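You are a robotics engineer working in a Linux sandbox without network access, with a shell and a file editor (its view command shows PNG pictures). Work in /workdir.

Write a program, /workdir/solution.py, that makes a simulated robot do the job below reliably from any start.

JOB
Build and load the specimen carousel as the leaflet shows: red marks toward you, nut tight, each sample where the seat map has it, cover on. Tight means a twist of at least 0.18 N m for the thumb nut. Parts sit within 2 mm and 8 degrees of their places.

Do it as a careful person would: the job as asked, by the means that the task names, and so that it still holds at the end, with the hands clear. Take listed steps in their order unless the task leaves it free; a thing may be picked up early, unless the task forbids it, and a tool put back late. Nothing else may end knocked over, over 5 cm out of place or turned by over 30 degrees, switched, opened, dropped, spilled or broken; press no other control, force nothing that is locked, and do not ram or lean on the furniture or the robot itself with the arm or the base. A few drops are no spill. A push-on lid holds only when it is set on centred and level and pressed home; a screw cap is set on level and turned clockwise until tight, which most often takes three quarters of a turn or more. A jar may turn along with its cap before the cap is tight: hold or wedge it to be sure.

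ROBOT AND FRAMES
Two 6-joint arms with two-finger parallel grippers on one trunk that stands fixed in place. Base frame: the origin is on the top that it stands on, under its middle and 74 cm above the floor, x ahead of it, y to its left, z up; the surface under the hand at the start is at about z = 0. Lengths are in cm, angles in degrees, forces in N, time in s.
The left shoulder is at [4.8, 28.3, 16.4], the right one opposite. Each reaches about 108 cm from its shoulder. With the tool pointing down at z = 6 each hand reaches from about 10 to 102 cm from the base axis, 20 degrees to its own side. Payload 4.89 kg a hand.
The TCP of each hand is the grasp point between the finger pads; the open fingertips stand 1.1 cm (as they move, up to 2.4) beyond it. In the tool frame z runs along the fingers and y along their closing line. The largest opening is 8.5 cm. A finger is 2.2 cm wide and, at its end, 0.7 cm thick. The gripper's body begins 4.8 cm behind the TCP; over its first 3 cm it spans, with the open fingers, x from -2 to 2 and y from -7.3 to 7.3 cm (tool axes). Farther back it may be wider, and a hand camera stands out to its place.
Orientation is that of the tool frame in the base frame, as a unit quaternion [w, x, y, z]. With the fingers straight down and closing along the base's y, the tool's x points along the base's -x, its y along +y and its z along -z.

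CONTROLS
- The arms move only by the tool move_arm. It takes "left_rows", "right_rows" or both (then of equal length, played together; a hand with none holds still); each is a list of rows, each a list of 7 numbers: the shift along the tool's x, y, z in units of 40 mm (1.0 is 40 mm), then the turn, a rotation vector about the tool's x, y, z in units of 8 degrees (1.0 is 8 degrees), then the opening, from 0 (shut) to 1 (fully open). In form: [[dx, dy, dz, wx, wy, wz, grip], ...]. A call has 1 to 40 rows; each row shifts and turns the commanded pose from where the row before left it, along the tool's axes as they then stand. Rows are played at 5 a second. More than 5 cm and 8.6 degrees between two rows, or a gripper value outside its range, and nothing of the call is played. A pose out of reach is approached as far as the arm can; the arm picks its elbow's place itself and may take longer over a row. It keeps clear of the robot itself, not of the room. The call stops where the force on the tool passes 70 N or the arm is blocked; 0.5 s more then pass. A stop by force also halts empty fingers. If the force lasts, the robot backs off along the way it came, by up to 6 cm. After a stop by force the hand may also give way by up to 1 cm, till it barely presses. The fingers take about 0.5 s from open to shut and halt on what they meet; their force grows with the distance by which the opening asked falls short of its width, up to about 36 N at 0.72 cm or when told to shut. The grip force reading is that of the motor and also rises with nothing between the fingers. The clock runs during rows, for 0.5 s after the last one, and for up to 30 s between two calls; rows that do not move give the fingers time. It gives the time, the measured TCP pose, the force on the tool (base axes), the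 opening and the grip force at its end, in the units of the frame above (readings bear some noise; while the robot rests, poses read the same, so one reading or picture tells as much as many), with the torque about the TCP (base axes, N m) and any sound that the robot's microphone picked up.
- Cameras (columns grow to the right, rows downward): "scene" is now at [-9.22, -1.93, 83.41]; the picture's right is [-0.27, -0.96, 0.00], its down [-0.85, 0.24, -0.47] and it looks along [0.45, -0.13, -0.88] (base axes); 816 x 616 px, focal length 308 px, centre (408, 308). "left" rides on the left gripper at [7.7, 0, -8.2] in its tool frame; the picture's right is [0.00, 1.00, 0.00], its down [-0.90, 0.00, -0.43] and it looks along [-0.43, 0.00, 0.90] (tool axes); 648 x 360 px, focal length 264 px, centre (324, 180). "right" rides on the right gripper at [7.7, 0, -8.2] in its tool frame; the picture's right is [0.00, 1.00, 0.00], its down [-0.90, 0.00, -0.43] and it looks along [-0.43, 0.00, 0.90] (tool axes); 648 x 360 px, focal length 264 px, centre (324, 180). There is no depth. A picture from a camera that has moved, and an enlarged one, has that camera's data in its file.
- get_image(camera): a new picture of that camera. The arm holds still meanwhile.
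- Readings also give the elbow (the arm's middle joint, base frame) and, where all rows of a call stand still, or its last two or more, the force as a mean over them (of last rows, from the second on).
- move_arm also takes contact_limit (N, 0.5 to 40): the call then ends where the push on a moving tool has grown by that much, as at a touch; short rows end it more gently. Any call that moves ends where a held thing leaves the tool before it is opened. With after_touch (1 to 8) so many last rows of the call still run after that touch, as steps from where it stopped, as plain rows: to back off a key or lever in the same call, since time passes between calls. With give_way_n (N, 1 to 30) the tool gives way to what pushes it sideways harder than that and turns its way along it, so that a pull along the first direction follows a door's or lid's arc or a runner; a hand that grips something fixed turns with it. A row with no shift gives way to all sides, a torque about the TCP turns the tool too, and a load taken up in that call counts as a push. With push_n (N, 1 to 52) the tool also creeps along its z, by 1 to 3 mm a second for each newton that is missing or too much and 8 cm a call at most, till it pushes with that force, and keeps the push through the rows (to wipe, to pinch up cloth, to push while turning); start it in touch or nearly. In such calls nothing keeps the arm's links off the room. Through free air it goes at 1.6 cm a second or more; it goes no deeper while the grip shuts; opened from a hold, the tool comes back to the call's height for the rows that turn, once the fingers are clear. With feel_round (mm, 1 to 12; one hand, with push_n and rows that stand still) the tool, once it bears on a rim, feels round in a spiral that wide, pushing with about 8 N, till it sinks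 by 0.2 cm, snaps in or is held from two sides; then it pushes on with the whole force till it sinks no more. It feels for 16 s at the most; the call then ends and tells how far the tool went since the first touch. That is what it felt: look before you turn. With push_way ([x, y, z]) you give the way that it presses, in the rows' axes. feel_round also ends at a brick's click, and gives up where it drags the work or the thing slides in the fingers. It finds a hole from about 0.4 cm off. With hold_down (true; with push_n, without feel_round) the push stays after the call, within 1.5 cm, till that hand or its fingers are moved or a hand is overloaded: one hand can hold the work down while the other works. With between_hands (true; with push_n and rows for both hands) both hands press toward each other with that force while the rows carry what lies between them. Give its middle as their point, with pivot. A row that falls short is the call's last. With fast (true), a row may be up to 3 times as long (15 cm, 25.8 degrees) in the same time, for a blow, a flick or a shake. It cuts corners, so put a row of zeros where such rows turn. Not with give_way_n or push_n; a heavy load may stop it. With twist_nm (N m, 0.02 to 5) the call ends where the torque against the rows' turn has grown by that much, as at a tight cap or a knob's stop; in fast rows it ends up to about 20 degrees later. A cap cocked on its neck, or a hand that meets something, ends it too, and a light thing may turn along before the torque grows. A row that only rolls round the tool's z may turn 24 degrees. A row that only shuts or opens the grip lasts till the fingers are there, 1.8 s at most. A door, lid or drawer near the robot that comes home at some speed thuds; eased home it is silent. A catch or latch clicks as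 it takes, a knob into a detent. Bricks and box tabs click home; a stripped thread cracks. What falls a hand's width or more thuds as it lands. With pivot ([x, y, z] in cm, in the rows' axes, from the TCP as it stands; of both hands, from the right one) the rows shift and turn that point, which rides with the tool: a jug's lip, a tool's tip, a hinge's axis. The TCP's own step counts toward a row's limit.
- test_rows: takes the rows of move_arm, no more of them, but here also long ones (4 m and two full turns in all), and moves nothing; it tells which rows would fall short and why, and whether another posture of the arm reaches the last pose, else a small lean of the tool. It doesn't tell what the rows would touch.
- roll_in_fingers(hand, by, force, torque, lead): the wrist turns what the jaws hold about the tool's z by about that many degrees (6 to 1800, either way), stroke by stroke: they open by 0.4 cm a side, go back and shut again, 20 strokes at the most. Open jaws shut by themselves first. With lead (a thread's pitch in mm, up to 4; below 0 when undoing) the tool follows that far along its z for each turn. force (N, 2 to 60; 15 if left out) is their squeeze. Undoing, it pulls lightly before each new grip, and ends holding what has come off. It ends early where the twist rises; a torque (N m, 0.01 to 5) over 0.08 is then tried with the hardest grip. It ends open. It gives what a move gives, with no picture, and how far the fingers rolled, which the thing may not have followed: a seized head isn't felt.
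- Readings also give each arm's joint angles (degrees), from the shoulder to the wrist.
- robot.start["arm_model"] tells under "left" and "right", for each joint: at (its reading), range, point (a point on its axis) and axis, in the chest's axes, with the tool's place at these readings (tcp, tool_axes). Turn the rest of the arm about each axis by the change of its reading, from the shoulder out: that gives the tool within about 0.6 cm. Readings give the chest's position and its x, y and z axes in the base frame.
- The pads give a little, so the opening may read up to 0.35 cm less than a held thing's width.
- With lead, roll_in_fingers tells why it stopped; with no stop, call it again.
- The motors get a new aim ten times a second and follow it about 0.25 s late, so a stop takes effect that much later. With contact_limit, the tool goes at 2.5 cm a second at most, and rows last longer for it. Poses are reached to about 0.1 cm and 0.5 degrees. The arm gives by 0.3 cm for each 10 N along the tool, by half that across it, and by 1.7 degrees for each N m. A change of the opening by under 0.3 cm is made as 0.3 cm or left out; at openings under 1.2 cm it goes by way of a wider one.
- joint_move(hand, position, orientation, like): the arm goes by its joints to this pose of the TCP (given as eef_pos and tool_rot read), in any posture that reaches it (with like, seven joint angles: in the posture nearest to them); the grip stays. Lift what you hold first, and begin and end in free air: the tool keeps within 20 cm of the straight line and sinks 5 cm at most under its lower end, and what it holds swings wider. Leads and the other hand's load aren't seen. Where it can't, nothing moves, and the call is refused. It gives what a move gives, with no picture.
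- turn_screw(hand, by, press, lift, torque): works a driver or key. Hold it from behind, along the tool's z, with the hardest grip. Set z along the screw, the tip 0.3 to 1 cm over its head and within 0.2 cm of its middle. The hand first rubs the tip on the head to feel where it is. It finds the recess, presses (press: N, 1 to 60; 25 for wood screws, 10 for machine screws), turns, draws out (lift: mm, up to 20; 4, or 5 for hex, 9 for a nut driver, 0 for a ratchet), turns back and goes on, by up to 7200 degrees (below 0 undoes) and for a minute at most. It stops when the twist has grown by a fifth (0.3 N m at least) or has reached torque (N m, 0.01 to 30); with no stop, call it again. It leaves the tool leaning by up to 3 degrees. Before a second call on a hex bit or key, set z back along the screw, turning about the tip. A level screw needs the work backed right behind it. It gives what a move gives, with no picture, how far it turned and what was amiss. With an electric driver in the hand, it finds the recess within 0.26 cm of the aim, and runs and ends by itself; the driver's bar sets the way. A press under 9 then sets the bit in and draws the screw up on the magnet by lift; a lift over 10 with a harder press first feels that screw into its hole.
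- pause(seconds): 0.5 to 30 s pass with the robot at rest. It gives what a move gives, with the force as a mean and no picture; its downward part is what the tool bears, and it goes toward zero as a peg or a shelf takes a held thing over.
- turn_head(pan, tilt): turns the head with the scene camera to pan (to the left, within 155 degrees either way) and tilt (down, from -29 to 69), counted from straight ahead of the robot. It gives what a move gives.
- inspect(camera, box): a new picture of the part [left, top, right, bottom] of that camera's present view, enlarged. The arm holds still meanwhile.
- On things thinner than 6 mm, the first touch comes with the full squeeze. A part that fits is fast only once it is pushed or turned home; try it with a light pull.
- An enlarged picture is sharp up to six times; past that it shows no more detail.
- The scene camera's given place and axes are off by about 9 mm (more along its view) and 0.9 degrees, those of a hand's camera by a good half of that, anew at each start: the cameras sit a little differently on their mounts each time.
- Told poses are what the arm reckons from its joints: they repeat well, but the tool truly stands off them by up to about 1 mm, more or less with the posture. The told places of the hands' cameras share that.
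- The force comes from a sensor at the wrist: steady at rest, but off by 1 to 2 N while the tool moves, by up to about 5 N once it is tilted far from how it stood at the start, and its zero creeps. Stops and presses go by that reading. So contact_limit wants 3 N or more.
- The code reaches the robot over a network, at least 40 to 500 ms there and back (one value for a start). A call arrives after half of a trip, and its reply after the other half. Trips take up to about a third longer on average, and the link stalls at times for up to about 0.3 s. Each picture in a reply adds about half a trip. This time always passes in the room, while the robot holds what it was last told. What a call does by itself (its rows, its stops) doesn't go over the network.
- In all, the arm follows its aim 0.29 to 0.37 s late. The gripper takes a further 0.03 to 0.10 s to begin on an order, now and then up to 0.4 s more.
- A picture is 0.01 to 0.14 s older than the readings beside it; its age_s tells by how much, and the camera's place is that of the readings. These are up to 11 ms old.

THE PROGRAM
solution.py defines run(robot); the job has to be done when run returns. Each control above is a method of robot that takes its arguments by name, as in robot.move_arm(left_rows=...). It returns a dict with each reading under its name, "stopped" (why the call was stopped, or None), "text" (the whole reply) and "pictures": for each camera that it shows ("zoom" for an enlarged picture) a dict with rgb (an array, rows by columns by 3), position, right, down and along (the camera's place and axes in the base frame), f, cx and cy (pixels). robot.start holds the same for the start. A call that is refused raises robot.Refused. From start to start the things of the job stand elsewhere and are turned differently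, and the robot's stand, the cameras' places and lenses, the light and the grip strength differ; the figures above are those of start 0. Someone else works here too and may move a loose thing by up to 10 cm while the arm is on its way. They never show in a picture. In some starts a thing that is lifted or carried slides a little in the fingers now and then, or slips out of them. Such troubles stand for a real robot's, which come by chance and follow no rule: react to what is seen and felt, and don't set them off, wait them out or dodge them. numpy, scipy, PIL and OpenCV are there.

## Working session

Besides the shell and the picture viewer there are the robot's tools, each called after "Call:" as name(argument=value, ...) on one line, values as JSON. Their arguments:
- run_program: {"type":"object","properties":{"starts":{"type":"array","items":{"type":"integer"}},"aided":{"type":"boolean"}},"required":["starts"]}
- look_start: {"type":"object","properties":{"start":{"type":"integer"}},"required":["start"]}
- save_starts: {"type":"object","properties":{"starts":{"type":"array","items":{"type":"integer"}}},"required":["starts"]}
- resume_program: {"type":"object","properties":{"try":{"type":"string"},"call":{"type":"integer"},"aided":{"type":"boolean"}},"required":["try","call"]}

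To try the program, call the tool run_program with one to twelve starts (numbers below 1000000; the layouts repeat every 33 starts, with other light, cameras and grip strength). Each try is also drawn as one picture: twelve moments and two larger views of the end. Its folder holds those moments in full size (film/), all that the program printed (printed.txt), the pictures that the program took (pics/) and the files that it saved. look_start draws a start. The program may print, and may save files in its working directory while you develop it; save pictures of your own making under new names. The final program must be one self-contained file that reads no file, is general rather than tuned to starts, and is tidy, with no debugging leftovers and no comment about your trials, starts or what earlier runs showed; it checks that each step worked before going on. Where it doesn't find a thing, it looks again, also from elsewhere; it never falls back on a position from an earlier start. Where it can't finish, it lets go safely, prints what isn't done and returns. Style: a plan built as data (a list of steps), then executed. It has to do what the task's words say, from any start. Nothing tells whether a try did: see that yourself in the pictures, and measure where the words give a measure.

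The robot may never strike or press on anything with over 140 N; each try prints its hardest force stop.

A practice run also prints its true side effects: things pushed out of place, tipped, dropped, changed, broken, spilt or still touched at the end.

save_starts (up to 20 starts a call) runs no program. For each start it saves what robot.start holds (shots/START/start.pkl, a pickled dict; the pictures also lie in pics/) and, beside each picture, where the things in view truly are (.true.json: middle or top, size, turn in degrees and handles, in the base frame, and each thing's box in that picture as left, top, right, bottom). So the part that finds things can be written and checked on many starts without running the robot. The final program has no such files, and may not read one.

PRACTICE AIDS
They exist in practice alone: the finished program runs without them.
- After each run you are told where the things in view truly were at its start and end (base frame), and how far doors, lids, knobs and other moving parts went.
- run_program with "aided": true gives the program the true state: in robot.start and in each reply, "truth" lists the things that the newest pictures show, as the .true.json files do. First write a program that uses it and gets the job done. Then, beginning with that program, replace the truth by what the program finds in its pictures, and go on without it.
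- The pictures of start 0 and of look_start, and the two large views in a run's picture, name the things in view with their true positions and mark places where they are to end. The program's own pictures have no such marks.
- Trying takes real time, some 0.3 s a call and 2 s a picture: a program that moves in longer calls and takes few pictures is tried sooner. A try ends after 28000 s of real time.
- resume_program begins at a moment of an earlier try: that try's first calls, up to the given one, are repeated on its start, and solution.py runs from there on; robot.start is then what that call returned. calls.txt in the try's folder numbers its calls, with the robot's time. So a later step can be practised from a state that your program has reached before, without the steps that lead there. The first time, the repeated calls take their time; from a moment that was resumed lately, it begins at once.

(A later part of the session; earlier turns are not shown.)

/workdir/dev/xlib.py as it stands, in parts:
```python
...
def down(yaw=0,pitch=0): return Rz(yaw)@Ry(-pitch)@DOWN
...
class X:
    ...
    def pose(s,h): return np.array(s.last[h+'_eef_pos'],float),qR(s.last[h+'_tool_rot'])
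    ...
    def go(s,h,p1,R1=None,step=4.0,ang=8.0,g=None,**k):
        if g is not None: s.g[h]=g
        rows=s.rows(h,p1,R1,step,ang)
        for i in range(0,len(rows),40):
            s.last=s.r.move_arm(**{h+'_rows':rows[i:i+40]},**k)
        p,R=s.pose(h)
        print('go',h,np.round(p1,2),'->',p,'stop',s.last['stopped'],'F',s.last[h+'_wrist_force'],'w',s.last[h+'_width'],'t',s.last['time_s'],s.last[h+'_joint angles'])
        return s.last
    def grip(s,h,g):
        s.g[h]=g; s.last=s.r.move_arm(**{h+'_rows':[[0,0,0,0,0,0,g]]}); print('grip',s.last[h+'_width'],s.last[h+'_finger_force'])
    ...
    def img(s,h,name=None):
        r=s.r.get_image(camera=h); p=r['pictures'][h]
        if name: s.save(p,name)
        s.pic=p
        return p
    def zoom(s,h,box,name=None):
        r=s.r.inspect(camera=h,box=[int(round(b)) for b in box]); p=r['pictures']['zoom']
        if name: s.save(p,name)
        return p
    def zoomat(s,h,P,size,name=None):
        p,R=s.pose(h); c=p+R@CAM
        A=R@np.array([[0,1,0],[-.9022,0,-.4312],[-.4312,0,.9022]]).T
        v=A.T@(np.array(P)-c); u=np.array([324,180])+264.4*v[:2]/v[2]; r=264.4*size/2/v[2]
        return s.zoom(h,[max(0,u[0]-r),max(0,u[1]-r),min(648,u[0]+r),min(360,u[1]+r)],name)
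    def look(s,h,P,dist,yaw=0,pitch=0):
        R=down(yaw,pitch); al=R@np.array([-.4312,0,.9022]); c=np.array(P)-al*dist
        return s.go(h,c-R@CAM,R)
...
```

View /tmp/m0.png

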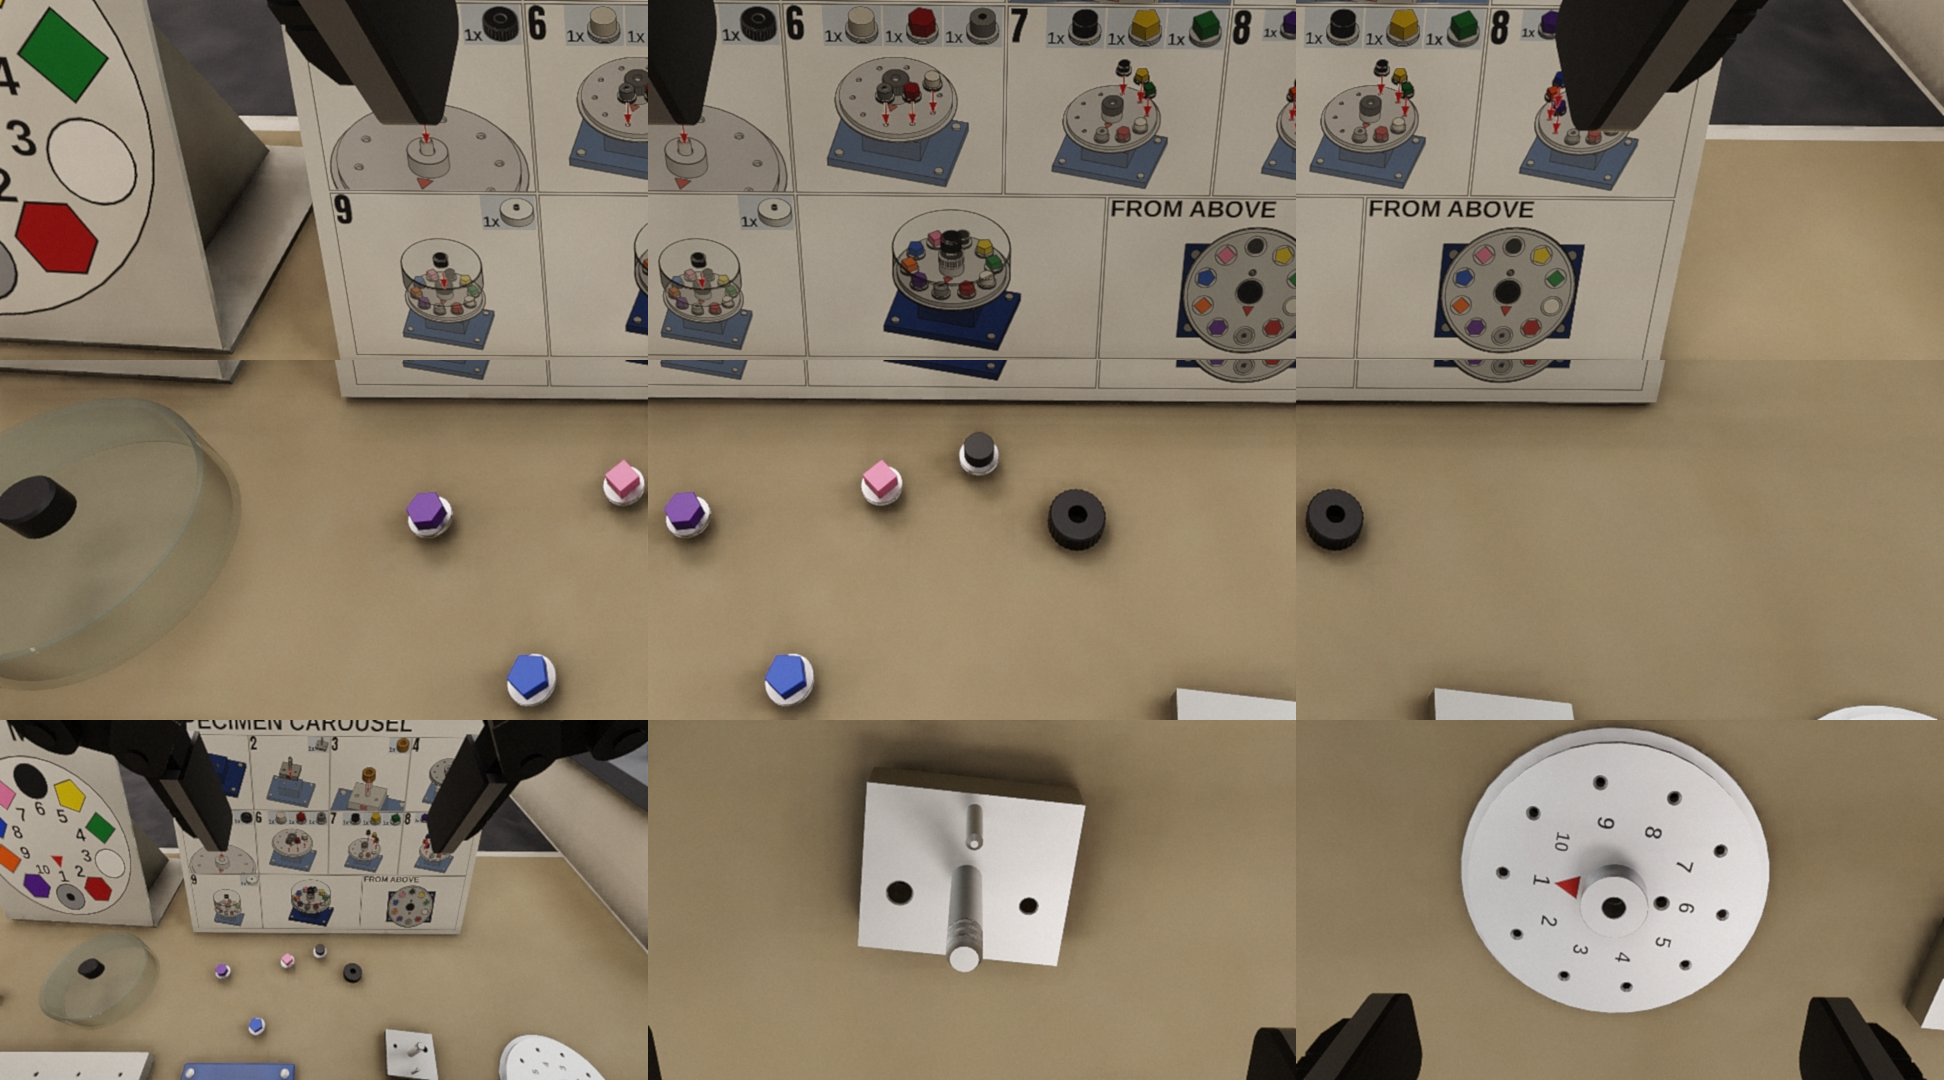

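```bash
cd /workdir; cat > solution.py <<'EOF'
import sys,os; sys.path.insert(0,'/workdir/dev')
from xlib import *
def run(robot):
    x=X(robot)
    x.go('right',[34,-14,33],down(0,0))
    x.go('right',[34,-14,36],down(0,15))
    p=x.img('right','leaf')
    # leaflet panels
    for j,(zz,xx) in enumerate([(19.5,60.0),(12.6,55.6),(5,50.8)]):
        for i,y in enumerate([1.2,-9,-19.2,-29.4]):
            x.zoomat('right',[xx,y,zz],9.5,f'leaf{j}{i}')
    x.go('right',[32,-14,30],down(0,0))
    x.look('right',[25,-6,2],22); x.zoomat('right',[25,-6,2],14,'stand')
    x.zoomat('right',[23.5,-14.8,.6],5,'sleeve')
    x.look('right',[30,-6,2],26,0,30); x.zoomat('right',[25,-6,2],12,'stand2')
    x.zoomat('right',[33.9,-5.8,1],4,'azurite')
    x.look('right',[30.9,-24,2],28,-90,0)
    x.look('right',[30.9,-24,2],28,-90,35); x.zoomat('right',[30.9,-24,2.5],8,'shuttle');x.zoomat('right',[27.2,-39.8,1],9,'turret')
    x.zoomat('right',[41.1,-18,.6],4,'nut');x.zoomat('right',[23.5,-14.8,.6],4,'sleeve2'); x.zoomat('right',[44.1,-13.4,1],4,'graphite')
    x.look('right',[30.9,-24,2],40,-90,0)
    x.go('left',[36,18,30],down(0,0))
    x.look('left',[39.6,15.2,2],22); x.zoomat('left',[39.6,15.2,2.5],15,'cover')
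    x.look('left',[39.6,15.2,2],32,0,35); x.zoomat('left',[39.6,15.2,2.5],11,'cover2');x.zoomat('left',[37,29.2,1],3,'carn')
EOF
python3 - <<'EOF'
import re
s=open('/workdir/dev/xlib.py').read()
s=s.replace("""        return s.zoom(h,[max(0,u[0]-r),max(0,u[1]-r),min(648,u[0]+r),min(360,u[1]+r)],name)""",
"""        r=np.clip(r,30,180); u=np.clip(u,[r*1.8,r],[648-r*1.8,360-r])
        return s.zoom(h,[u[0]-r*1.8,u[1]-r,u[0]+r*1.8,u[1]+r],name)""")
open('/workdir/dev/xlib.py','w').write(s)
EOF
cat > dev/mont.py <<'EOF'
#!/usr/bin/env python3
"""mont.py out cols scale flip files..."""
import sys,cv2,numpy as np
out,cols,scale,flip=sys.argv[1],int(sys.argv[2]),float(sys.argv[3]),int(sys.argv[4])
ims=[]
for f in sys.argv[5:]:
    im=cv2.imread(f)
    if im is None: print('missing',f); continue
    if flip: im=im[::-1,::-1].copy()
    im=cv2.resize(im,None,fx=scale,fy=scale,interpolation=cv2.INTER_AREA if scale<1 else cv2.INTER_CUBIC)
    cv2.putText(im,f.split('/')[-1][:-4],(3,12),0,0.4,(255,255,0),1); ims.append(im)
H=max(i.shape[0] for i in ims); W=max(i.shape[1] for i in ims)
rows=-(-len(ims)//cols); M=np.zeros((rows*H,cols*W,3),np.uint8)
for k,im in enumerate(ims): M[k//cols*H:k//cols*H+im.shape[0],k%cols*W:k%cols*W+im.shape[1]]=im
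cv2.imwrite(out,M)
EOF
chmod +x dev/mont.py
```

```text
(no output)
```

Call:
run_program(starts=[0])

```text
start 0: the program ran to its end; ended at 21 s after 36 calls; force stops 0; side effects: none; picture: runs/005_start0/film.png
truly, at the start (base frame, cm): stage shuttle middle [30.9, -24.0, 2.8], turned 84.0 degrees; height sleeve middle [23.5, -14.8, 0.6], turned -154.0 degrees; stub turret middle [27.2, -39.8, 1.0], turned -11.0 degrees; beam current cup middle [18.6, 30.8, 1.0], turned 172.0 degrees; garnet sample middle [9.1, 8.6, 1.0], turned 59.0 degrees; alumina sample middle [16.6, -4.1, 1.0], turned 29.0 degrees; malachite sample middle [9.1, 24.8, 1.0], turned 47.0 degrees; sulphur sample middle [15.6, 18.6, 1.0], turned 151.0 degrees; graphite sample middle [44.1, -13.4, 1.0], turned -17.0 degrees; rhodonite sample middle [42.5, -8.8, 1.0], turned -91.0 degrees; azurite sample middle [33.9, -5.8, 1.0], turned -110.0 degrees; carnelian sample middle [37.0, 29.2, 1.0], turned -49.0 degrees; fluorite sample middle [40.9, 0.0, 1.0], turned 97.0 degrees; dust cover middle [39.6, 15.2, 2.7], turned -87.0 degrees; thumb nut middle [41.1, -18.0, 0.6], turned 47.0 degrees; seat map middle [57.4, 24.4, 12.8], turned -93.0 degrees
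truly, at the end (base frame, cm): stage shuttle middle [30.9, -24.0, 2.8], turned 84.0 degrees; height sleeve middle [23.5, -14.8, 0.6], turned -154.0 degrees; stub turret middle [27.2, -39.8, 1.0], turned -11.0 degrees; garnet sample middle [9.1, 8.6, 1.0], turned 59.0 degrees; alumina sample middle [16.6, -4.1, 1.0], turned 29.0 degrees; malachite sample middle [9.1, 24.8, 1.0], turned 47.0 degrees; graphite sample middle [44.1, -13.4, 1.0], turned -17.0 degrees; rhodonite sample middle [42.5, -8.8, 1.0], turned -91.0 degrees; azurite sample middle [33.9, -5.8, 1.0], turned -110.0 degrees; carnelian sample middle [37.0, 29.2, 1.0], turned -49.0 degrees; fluorite sample middle [40.9, 0.0, 1.0], turned 97.0 degrees; dust cover middle [39.6, 15.2, 2.7], turned -87.0 degrees; thumb nut middle [41.1, -18.0, 0.6], turned 47.0 degrees; stub storage block middle [26.5, 17.0, 0.8], turned -90.0 degrees; leaflet middle [57.4, -14.5, 13.3], turned -90.0 degrees; seat map middle [57.4, 24.4, 12.8], turned -93.0 degrees
go right [ 34 -14  33] -> [ 33.92 -13.98  32.95] stop None F [0.9, -0.1, 0.3] w 8.53 t 1.9 [25.3, -16.4, 0.0, 106.5, 90.2, 90.1, 25.4]
go right [ 34 -14  36] -> [ 34.08 -14.05  36.1 ] stop None F [0.1, 0.0, 0.3] w 8.53 t 3.0 [29.7, -22.1, 0.0, 110.0, 100.7, 97.2, 29.0]
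go right [ 32 -14  30] -> [ 31.99 -13.99  29.94] stop None F [0.3, 0.1, 0.3] w 8.53 t 5.3 [26.7, -18.3, 0.0, 112.2, 94.0, 90.1, 26.7]
go right [23.21 -6.   13.65] -> [23.16 -6.01 13.63] stop None F [0.3, 0.3, 0.5] w 8.53 t 7.2 [45.0, -7.7, 0.0, 129.6, 121.9, 90.3, 45.1]
go right [19.33 -6.   13.46] -> [19.4  -6.02 13.46] stop None F [-0.1, -0.7, 1.2] w 8.53 t 8.9 [66.0, -7.2, 0.0, 139.6, 145.9, 117.0, 62.5]
go right [ 30.9  -19.63  19.06] -> [ 30.91 -19.62  19.04] stop None F [0.6, 0.8, 0.3] w 8.53 t 12.2 [18.0, -22.9, 0.0, 131.2, 108.1, 89.5, 108.0]
go right [ 30.9  -10.63  13.47] -> [ 30.87 -10.63  13.35] stop None F [1.0, 0.1, 0.6] w 8.53 t 13.8 [46.3, 10.3, 0.0, 111.3, 94.7, 113.6, 142.0]
go right [ 30.9  -14.45  29.89] -> [ 30.93 -14.57  29.97] stop None F [0.1, -0.1, -0.6] w 8.53 t 16.0 [26.6, -20.2, 0.0, 113.4, 93.4, 90.1, 116.4]
go left [36 18 30] -> [35.95 17.99 29.98] stop None F [-0.5, 0.3, -0.5] w 8.53 t 17.7 [18.3, -18.1, 0.0, 111.9, 94.0, 90.1, 18.3]
go left [37.81 15.2  13.65] -> [37.84 15.21 13.63] stop None F [-0.2, -0.5, 0.4] w 8.53 t 19.4 [21.3, -5.1, 0.0, 127.3, 122.1, 90.0, 21.2]
go left [22.75 15.2  15.43] -> [22.73 15.21 15.47] stop None F [1.7, 0.9, 1.0] w 8.53 t 21.1 [54.3, -23.4, 0.0, 151.2, 150.4, 118.0, 48.6]
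```

```bash
cd /workdir/runs/005_start0; ../../dev/mont.py /tmp/m0.png 3 1 1 leaf00.png leaf01.png leaf02.png leaf03.png leaf10.png leaf11.png leaf12.png leaf13.png leaf20.png leaf21.png leaf22.png leaf23.png;  ../../dev/mont.py /tmp/m1.png 3 1 1 stand.png sleeve.png stand2.png azurite.png shuttle.png turret.png nut.png sleeve2.png graphite.png cover.png cover2.png carn.png
```

```text
(no output)
```

View /tmp/m0.png

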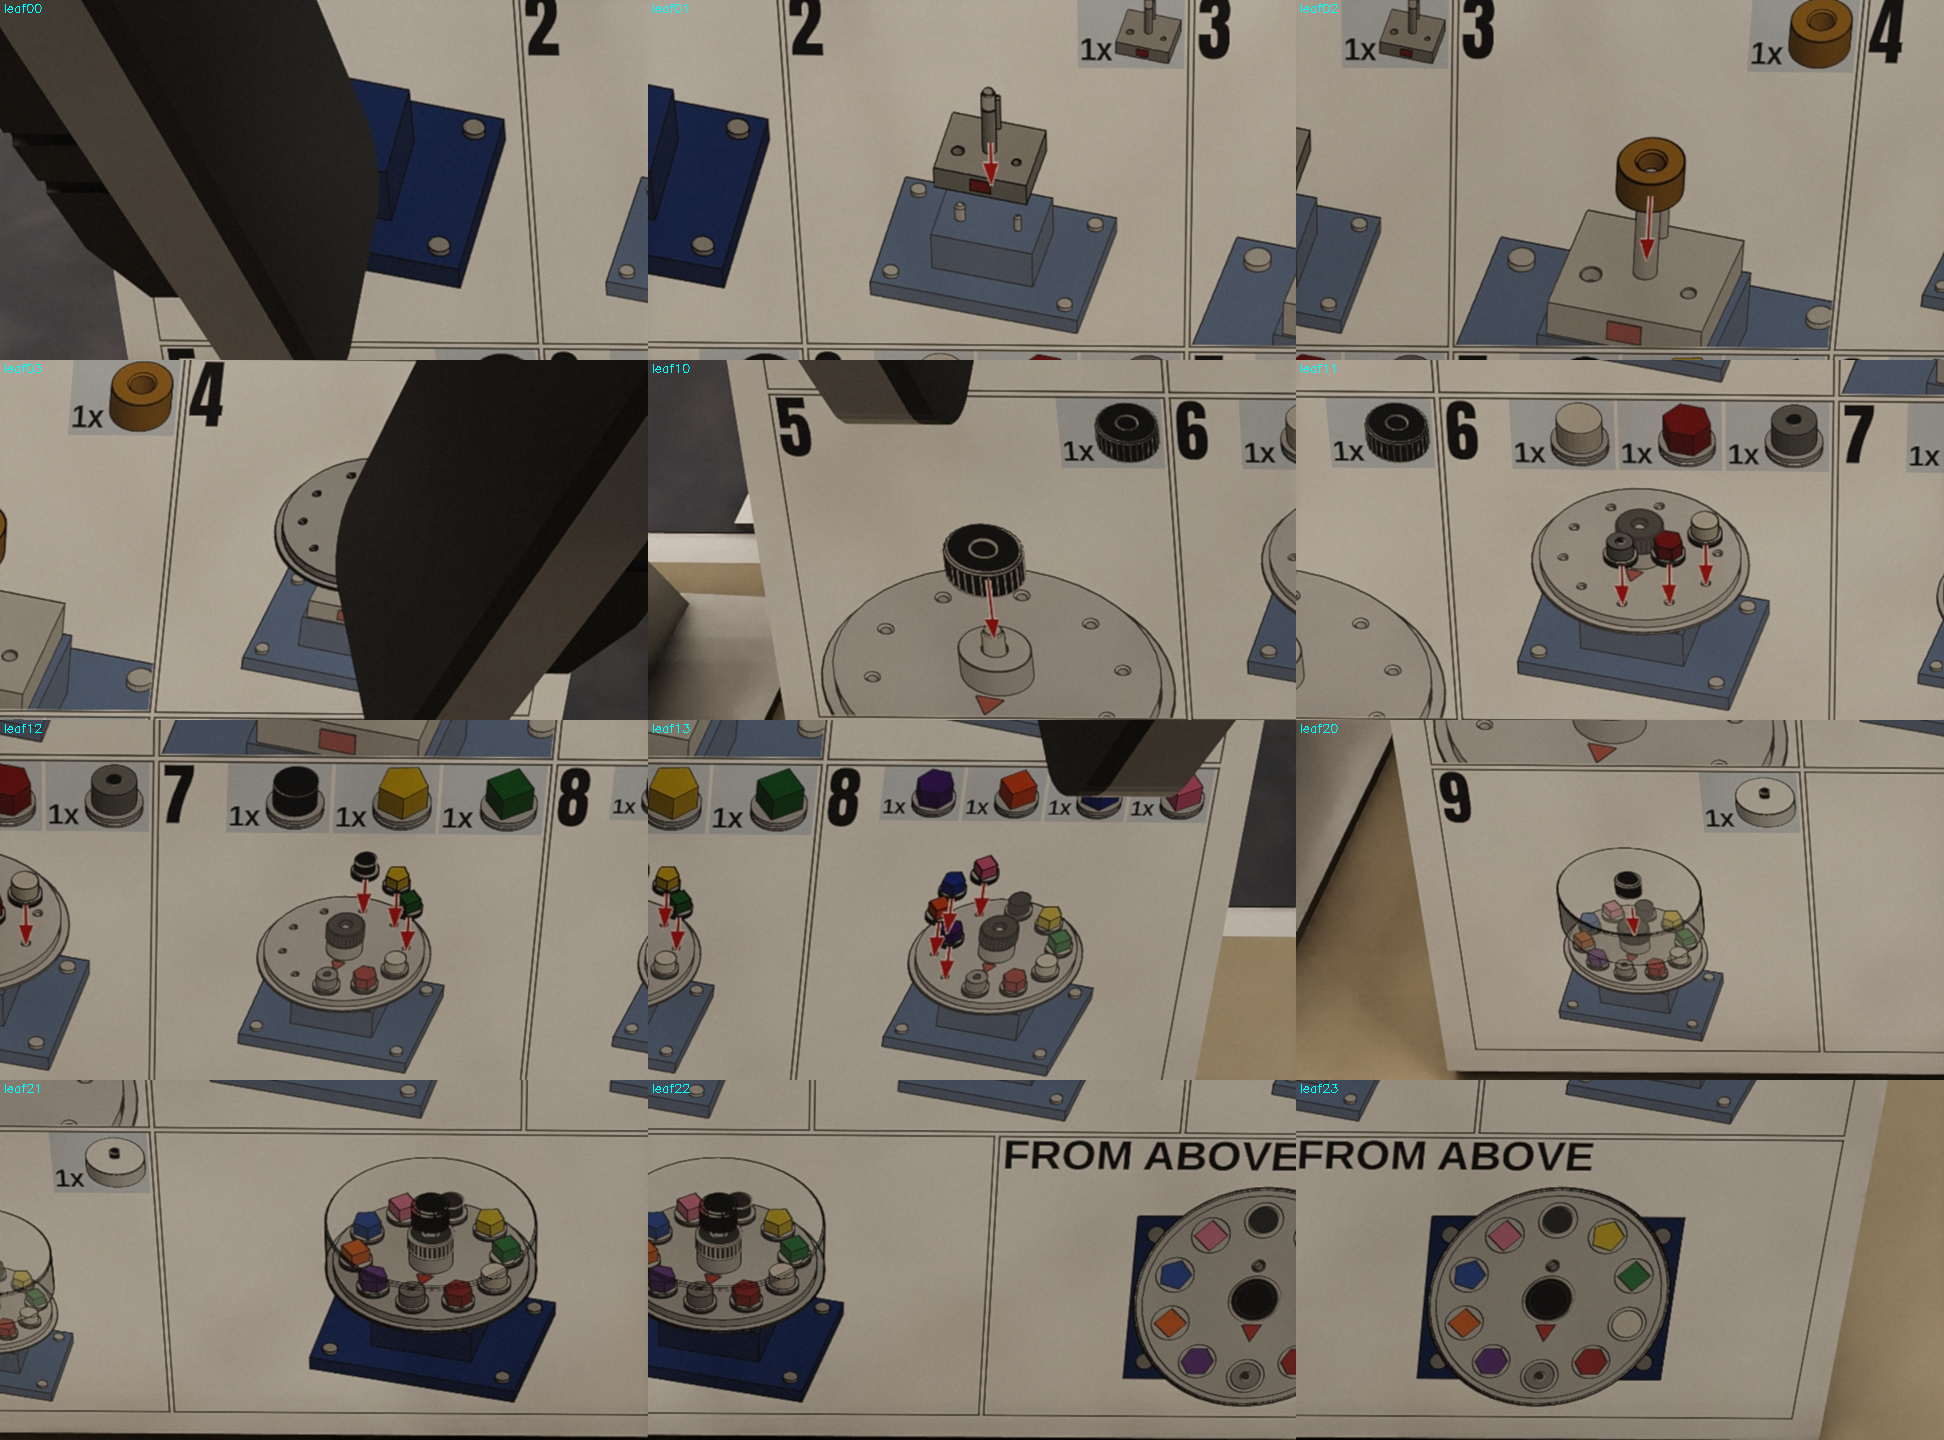

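View /tmp/m1.png

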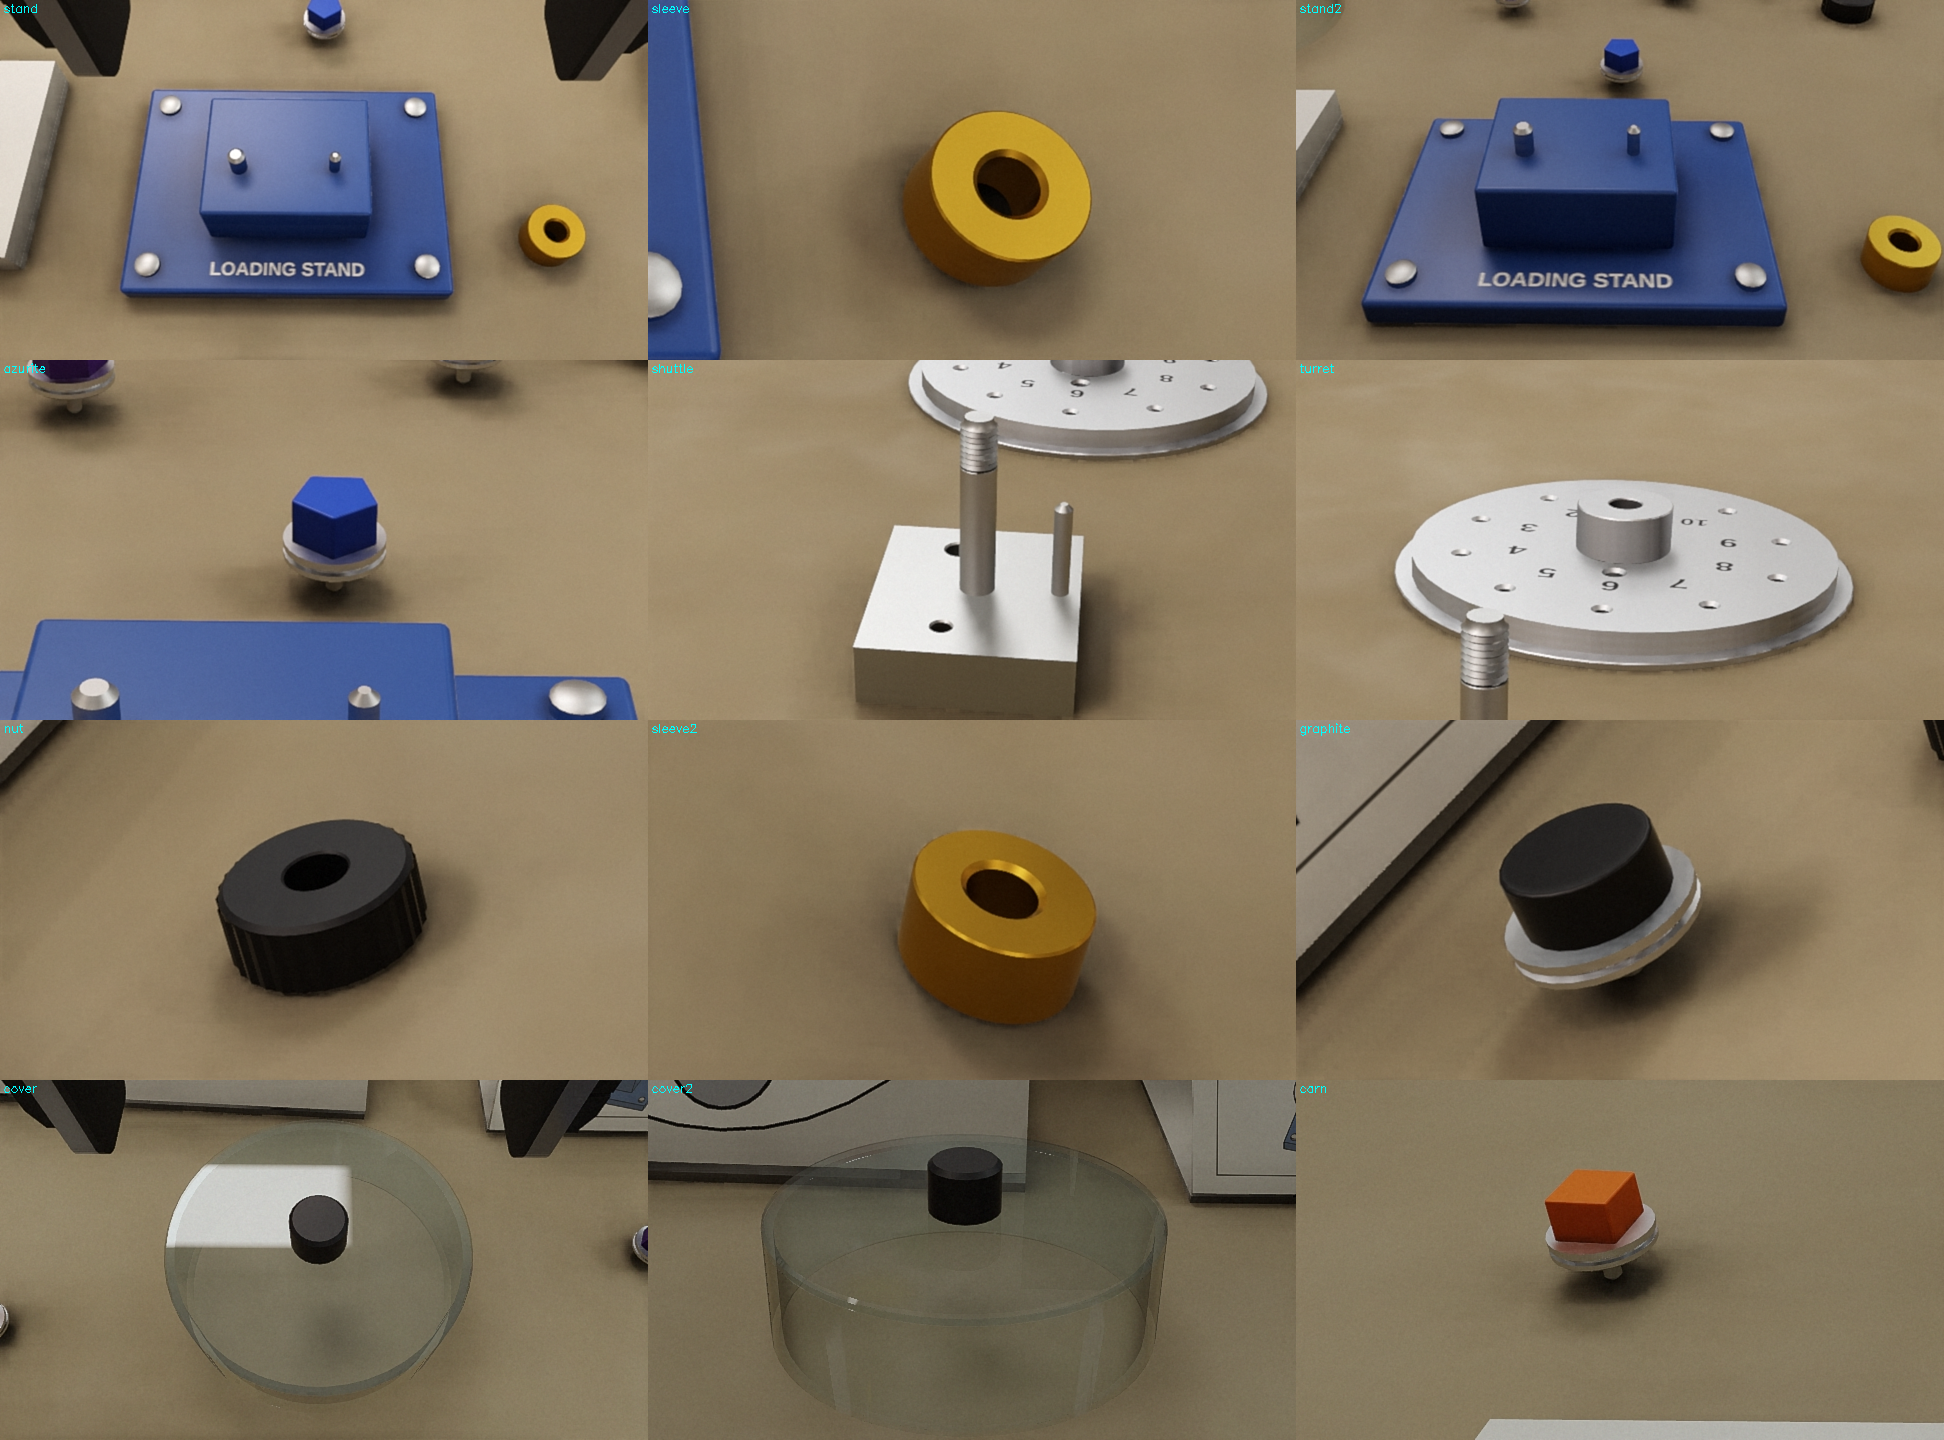

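```bash
cd /workdir
cat > solution.py <<'EOF'
import sys,os; sys.path.insert(0,'/workdir/dev')
from xlib import *
def run(robot):
    x=X(robot); h='right'
    def show(t,r): x.last=r; print(t,r['time_s'],r[h+'_eef_pos'],r[h+'_tool_rot'],r[h+'_wrist_force'],r[h+'_width'],r[h+'_finger_force'],r['stopped'])
    x.go(h,[36,-32,33],down(0,0))
    x.go(h,[40,-32,8],down(0,0))
    for i in range(3): show('pause',robot.pause(seconds=0.5))
    for d in (0,0,0.02,0.02,0.02,0.05,0.05,-0.05,-0.05,-0.05,0.1,0.1,-0.3,1,-1,1,-1):
        show(f'dx {d}',robot.move_arm(right_rows=[[-d/4,0,0,0,0,0,1]]))
    show('pause',robot.pause(seconds=1))
    for d in (0.02,0.02,0.05,-0.05,-0.05,0.1,1,-1):
        show(f'dy {d}',robot.move_arm(right_rows=[[0,d/4,0,0,0,0,1],[0,0,0,0,0,0,1]]))
    for g in (1,.7,.5,.35,.25,.15,0):
        x.grip(h,g); x.img(h,f'g{int(g*100)}')
        p,R=x.pose(h)
        r=robot.move_arm(right_rows=[[0,0,1,0,0,0,g]]); 
        r=robot.move_arm(right_rows=[[0,0,.05,0,0,0,g]]*20,contact_limit=3); show('touch',r)
        show('pause',robot.pause(seconds=0.5))
        if g==.25: print(r['text'])
        x.go(h,[40,-32,8],down(0,0))
    x.zoom(h,[216,190,432,310],'closed')
    r=robot.test_rows(right_rows=[[5,3,0,0,0,0,1],[3,0,0,0,0,0,1],[0,5,0,0,0,0,1]]); print(r.keys()); print(r['text'])
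    r=robot.test_rows(right_rows=[[0,8,0,0,0,0,1],[8,0,0,0,0,0,1],[2,0,0,0,0,0,1]]); print(r['text'])
    r=robot.test_rows(right_rows=[[0,8,0,0,0,0,1],[0,0,0,0,0,30,1]]); print(r['text'])
    r=robot.test_rows(right_rows=[[0,1,0,0,0,0,1]]); print(r['text'])
    # view the gripper from the other hand
    x.go(h,[30,-10,15],down(0,0)); x.grip(h,.3)
    x.go('left',[30,22,30],down(-90,0)); x.go('left',[30,22,20],down(-90,55)); x.img('left','side0'); x.zoomat('left',[30,-10,20],26,'side0z')
    x.go(h,[30,-10,15],down(90,0)); x.zoomat('left',[30,-10,20],26,'side1z');x.zoomat('left',[30,-10,16],9,'side1zz')
    x.grip(h,1);x.zoomat('left',[30,-10,20],26,'side2z')
EOF
```

```text
(no output)
```

Call:
run_program(starts=[0])

```text
start 0: the program ran to its end; ended at 95 s after 89 calls; force stops 0; side effects: none; picture: runs/006_start0/film.png
truly, at the start (base frame, cm): stage shuttle middle [30.9, -24.0, 2.8], turned 84.0 degrees; height sleeve middle [23.5, -14.8, 0.6], turned -154.0 degrees; stub turret middle [27.2, -39.8, 1.0], turned -11.0 degrees; beam current cup middle [18.6, 30.8, 1.0], turned 172.0 degrees; garnet sample middle [9.1, 8.6, 1.0], turned 59.0 degrees; alumina sample middle [16.6, -4.1, 1.0], turned 29.0 degrees; malachite sample middle [9.1, 24.8, 1.0], turned 47.0 degrees; sulphur sample middle [15.6, 18.6, 1.0], turned 151.0 degrees; graphite sample middle [44.1, -13.4, 1.0], turned -17.0 degrees; rhodonite sample middle [42.5, -8.8, 1.0], turned -91.0 degrees; azurite sample middle [33.9, -5.8, 1.0], turned -110.0 degrees; carnelian sample middle [37.0, 29.2, 1.0], turned -49.0 degrees; fluorite sample middle [40.9, 0.0, 1.0], turned 97.0 degrees; dust cover middle [39.6, 15.2, 2.7], turned -87.0 degrees; thumb nut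 middle [41.1, -18.0, 0.6], turned 47.0 degrees; seat map middle [57.4, 24.4, 12.8], turned -93.0 degrees
truly, at the end (base frame, cm): stage shuttle middle [30.9, -24.0, 2.8], turned 84.0 degrees; height sleeve middle [23.5, -14.8, 0.6], turned -154.0 degrees; stub turret middle [27.2, -39.8, 1.0], turned -11.0 degrees; garnet sample middle [9.1, 8.6, 1.0], turned 59.0 degrees; alumina sample middle [16.6, -4.1, 1.0], turned 29.0 degrees; malachite sample middle [9.1, 24.8, 1.0], turned 47.0 degrees; sulphur sample middle [15.6, 18.6, 1.0], turned 151.0 degrees; graphite sample middle [44.1, -13.4, 1.0], turned -17.0 degrees; rhodonite sample middle [42.5, -8.8, 1.0], turned -91.0 degrees; azurite sample middle [33.9, -5.8, 1.0], turned -110.0 degrees; fluorite sample middle [40.9, 0.0, 1.0], turned 97.0 degrees; dust cover middle [39.6, 15.2, 2.7], turned -87.0 degrees; thumb nut middle [41.1, -18.0, 0.6], turned 47.0 degrees; stub storage block middle [26.5, 17.0, 0.8], turned -90.0 degrees; leaflet middle [57.4, -14.5, 13.3], turned -90.0 degrees; seat map middle [57.4, 24.4, 12.8], turned -93.0 degrees
5.9, 61.9]
stopped in row 10 (right hand): the force on the tool changed by as much as was asked; the commanded pose now lies on the row's line, as far along as the tool got
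go right [ 40 -32   8] -> [ 40.02 -32.03   7.99] stop None F [0.4, 0.3, -0.5] w 2.12 t 68.2 [-5.9, -8.5, 0.0, 140.5, 132.0, 90.0, -5.9]
grip 1.32 0.1
touch 73.0 [40.01, -32.02, 2.45] [0.0, 0.0, 1.0, 0.0] [0.5, 0.3, 0.7] 1.32 0.1 stopped in row 10 (right hand): the force on the tool changed by as much as was asked; the commanded pose now lies on the row's line, as far along as the tool got
pause 74.1 [40.01, -32.02, 2.45] [0.0, 0.0, 1.0, 0.0] [0.3, 0.3, 0.2] 1.32 0.0 None
go right [ 40 -32   8] -> [ 39.99 -32.01   8.01] stop None F [0.2, 0.3, -0.4] w 1.32 t 75.2 [-5.9, -8.6, 0.0, 140.6, 132.0, 90.0, -5.8]
grip 0.0 27.2
touch 79.8 [40.03, -32.01, 2.39] [0.0, 0.0, 1.0, 0.0] [0.0, 0.2, 0.5] 0.0 26.8 stopped in row 10 (right hand): the force on the tool changed by as much as was asked; the commanded pose now lies on the row's line, as far along as the tool got
pause 80.9 [40.03, -32.01, 2.39] [0.0, 0.0, 1.0, 0.0] [-0.3, -0.2, 0.6] 0.0 27.1 None
go right [ 40 -32   8] -> [ 39.92 -31.99   8.  ] stop None F [-0.2, 0.3, -0.1] w 0.0 t 82.0 [-5.8, -8.7, 0.0, 140.7, 132.0, 90.0, -5.8]
dict_keys(['stopped', 'text', 'right hand would fall short', 'pictures'])
right hand would fall short: row 3 (row 3: the arm would meet the robot's body; short by 3.2 cm and 0.0 degrees; no clear posture reaches the last pose from here; it does with the tool turned by [-11.0, 11.0, 0.0] degrees about the base axes)
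right hand would fall short: row 2, 3 (row 2: the arm would meet the robot's body; short by 1.7 cm and 0.0 degrees; no clear posture reaches the last pose from here)
right hand would fall short: row 2 (row 2: joint 6 at its end (1 is at the shoulder); short by 0.1 cm and 101.0 degrees; another posture of the arm reaches the last pose)
every row is in reach
go right [ 30 -10  15] -> [ 29.98 -10.06  15.04] stop None F [-0.3, 0.7, -0.5] w 0.0 t 84.3 [33.6, -8.9, 0.0, 128.1, 119.2, 90.2, 33.7]
grip 2.6 0.0
go left [30 22 30] -> [29.95 22.01 29.99] stop None F [0.0, 0.4, 0.1] w 8.53 t 88.5 [14.5, -29.8, 0.0, 118.5, 89.0, 90.1, -75.6]
go left [30 22 20] -> [30.04 21.97 20.  ] stop None F [1.5, 0.7, -2.1] w 8.53 t 90.6 [-33.4, -37.4, 0.0, 142.3, 66.7, 46.8, -138.8]
go right [ 30 -10  15] -> [ 30.   -10.02  14.94] stop None F [0.1, -0.1, 0.3] w 2.6 t 93.8 [33.5, -8.8, 0.0, 128.2, 119.5, 89.9, -56.7]
grip 8.53 0.1
```

```bash
cd /workdir/runs/006_start0; cut -c1-130 printed.txt | grep -v '^go\|^left\|^chest\|^right_\|^head' | head -62;  ../../dev/mont.py /tmp/m0.png 3 0.9 0 g100.png g50.png g25.png g0.png closed.png side0z.png side1z.png side1zz.png side2z.png
```

```text
pause 5.2 [39.92, -32.1, 8.01] [0.0, 0.0, 1.0, -0.001] [-0.2, 0.0, 0.1] 8.53 0.3 None
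pause 6.3 [39.92, -32.1, 8.01] [0.0, 0.0, 1.0, -0.001] [0.0, 0.0, 0.3] 8.53 0.1 None
pause 7.3 [39.92, -32.1, 8.01] [0.0, 0.0, 1.0, -0.001] [-0.3, 0.0, 0.4] 8.53 0.0 None
dx 0 8.2 [39.92, -32.1, 8.01] [0.0, 0.0, 1.0, -0.001] [0.0, 0.1, 0.5] 8.53 0.1 None
dx 0 9.1 [39.92, -32.1, 8.01] [0.0, 0.0, 1.0, -0.001] [-0.3, 0.2, 0.4] 8.53 0.1 None
dx 0.02 9.9 [40.02, -32.13, 8.01] [0.0, 0.0, 1.0, -0.001] [-0.2, 0.3, -0.1] 8.53 0.0 None
dx 0.02 10.8 [40.01, -32.13, 8.0] [0.0, 0.0, 1.0, -0.001] [-0.2, 0.1, 0.3] 8.53 0.0 None
dx 0.02 11.7 [40.02, -32.13, 8.0] [0.0, 0.0, 1.0, -0.001] [-0.4, 0.1, 0.0] 8.53 0.1 None
dx 0.05 12.6 [40.02, -32.13, 8.0] [0.0, 0.0, 1.0, -0.001] [-0.1, 0.2, 0.2] 8.53 0.0 None
dx 0.05 13.4 [40.13, -32.19, 7.99] [0.0, 0.0, 1.0, -0.001] [-0.2, -0.2, 0.7] 8.53 0.2 None
dx -0.05 14.3 [40.12, -32.19, 7.99] [0.0, 0.0, 1.0, -0.001] [0.1, -0.2, 0.8] 8.53 0.1 None
dx -0.05 15.2 [40.01, -32.15, 7.99] [0.0, 0.0, 1.0, -0.001] [-0.1, -0.2, 0.5] 8.53 0.0 None
dx -0.05 16.1 [40.01, -32.15, 7.99] [0.0, 0.0, 1.0, -0.001] [-0.1, -0.1, 0.4] 8.53 0.0 None
dx 0.1 16.9 [40.01, -32.15, 7.99] [0.0, 0.0, 1.0, -0.001] [0.0, 0.0, 0.3] 8.53 0.0 None
dx 0.1 17.8 [40.11, -32.16, 7.99] [0.0, 0.0, 1.0, -0.001] [-0.1, -0.2, 0.6] 8.53 0.1 None
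dx -0.3 18.7 [39.86, -32.12, 7.97] [0.0, 0.0, 1.0, -0.001] [0.1, 0.0, 0.4] 8.53 0.1 None
dx 1 19.6 [40.82, -32.14, 7.96] [-0.001, 0.0, 1.0, -0.001] [-0.1, -0.1, 0.0] 8.53 0.1 None
dx -1 20.4 [39.93, -32.13, 7.94] [0.0, 0.0, 1.0, -0.001] [0.2, 0.5, -0.1] 8.53 0.0 None
dx 1 21.3 [40.92, -32.17, 7.98] [-0.001, 0.0, 1.0, -0.001] [-0.6, 0.3, -0.3] 8.53 0.1 None
dx -1 22.2 [39.94, -32.16, 8.0] [0.0, 0.0, 1.0, -0.001] [-0.1, -0.1, -0.2] 8.53 0.1 None
pause 23.8 [39.93, -32.18, 8.0] [0.0, 0.0, 1.0, -0.001] [-0.1, -0.2, 0.0] 8.53 0.0 None
dy 0.02 24.8 [39.93, -32.18, 8.0] [0.0, 0.0, 1.0, -0.001] [-0.4, -0.3, -0.4] 8.53 0.1 None
dy 0.02 25.9 [39.84, -32.05, 7.98] [0.0, 0.0, 1.0, -0.001] [0.0, -0.5, -0.3] 8.53 0.1 None
dy 0.05 27.0 [39.84, -32.05, 7.98] [0.0, 0.0, 1.0, -0.001] [-0.1, -0.3, -0.4] 8.53 0.1 None
dy -0.05 28.1 [39.84, -32.05, 7.98] [0.0, 0.0, 1.0, -0.001] [0.3, -0.2, -0.4] 8.53 0.0 None
dy -0.05 29.1 [39.93, -32.18, 7.97] [0.0, 0.0, 1.0, -0.001] [-0.4, 0.3, 0.0] 8.53 0.1 None
dy 0.1 30.2 [39.83, -32.06, 7.98] [0.0, 0.0, 1.0, -0.001] [0.0, 0.3, -0.3] 8.53 0.0 None
dy 1 31.3 [39.83, -31.01, 7.99] [0.0, 0.0, 1.0, -0.001] [-0.2, -0.1, -0.4] 8.53 0.0 None
dy -1 32.4 [39.86, -32.07, 7.96] [0.0, 0.0, 1.0, -0.001] [0.3, 0.4, -0.3] 8.53 0.0 None
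grip 8.53 0.1
touch 38.1 [39.87, -32.06, 1.12] [0.0, 0.0, 1.0, 0.0] [0.3, -0.3, 1.0] 8.53 0.2 stopped in row 17 (right hand): the force on the t
pause 39.2 [39.87, -32.05, 1.12] [0.0, 0.0, 1.0, -0.001] [0.3, 0.0, 0.8] 8.53 0.1 None
grip 6.01 0.0
touch 45.4 [40.02, -32.0, 1.88] [0.0, 0.0, 1.0, -0.001] [0.2, -0.4, 0.9] 6.01 0.1 stopped in row 12 (right hand): the force on the
pause 46.4 [40.02, -32.0, 1.88] [0.0, 0.0, 1.0, -0.001] [0.1, -0.1, 0.6] 6.01 0.0 None
grip 4.2 0.0
touch 52.3 [39.98, -31.98, 2.24] [0.0, 0.0, 1.0, -0.001] [-0.1, -0.5, 0.5] 4.2 0.0 stopped in row 11 (right hand): the force on th
pause 53.3 [39.98, -31.98, 2.24] [0.0, 0.0, 1.0, -0.001] [-0.4, -0.5, 0.2] 4.2 0.3 None
grip 3.0 0.0
touch 59.3 [40.03, -32.03, 2.36] [-0.001, 0.0, 1.0, 0.0] [0.1, -0.2, 0.5] 3.0 0.0 stopped in row 10 (right hand): the force on the
pause 60.3 [40.03, -32.03, 2.36] [-0.001, 0.0, 1.0, 0.0] [0.1, -0.5, 0.3] 3.0 0.1 None
grip 2.12 0.0
touch 66.1 [39.95, -32.0, 2.43] [-0.001, 0.0, 1.0, 0.0] [-0.4, 0.3, 0.9] 2.12 0.0 stopped in row 10 (right hand): the force on the
pause 67.1 [39.95, -32.0, 2.43] [-0.001, 0.0, 1.0, 0.0] [-0.5, 0.5, 0.6] 2.12 0.0 None
time_s: 66.1
right joints allow a turn about the tool's z of: [180.0, -170.0]
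stopped in row 10 (right hand): the force on the tool changed by as much as was asked; the commanded pose now lies on the row's li
grip 1.32 0.1
touch 73.0 [40.01, -32.02, 2.45] [0.0, 0.0, 1.0, 0.0] [0.5, 0.3, 0.7] 1.32 0.1 stopped in row 10 (right hand): the force on the to
pause 74.1 [40.01, -32.02, 2.45] [0.0, 0.0, 1.0, 0.0] [0.3, 0.3, 0.2] 1.32 0.0 None
grip 0.0 27.2
touch 79.8 [40.03, -32.01, 2.39] [0.0, 0.0, 1.0, 0.0] [0.0, 0.2, 0.5] 0.0 26.8 stopped in row 10 (right hand): the force on the to
pause 80.9 [40.03, -32.01, 2.39] [0.0, 0.0, 1.0, 0.0] [-0.3, -0.2, 0.6] 0.0 27.1 None
dict_keys(['stopped', 'text', 'right hand would fall short', 'pictures'])
right hand would fall short: row 3 (row 3: the arm would meet the robot's body; short by 3.2 cm and 0.0 degrees; no clear posture 
right hand would fall short: row 2, 3 (row 2: the arm would meet the robot's body; short by 1.7 cm and 0.0 degrees; no clear postu
right hand would fall short: row 2 (row 2: joint 6 at its end (1 is at the shoulder); short by 0.1 cm and 101.0 degrees; another p
every row is in reach
grip 2.6 0.0
grip 8.53 0.1
```

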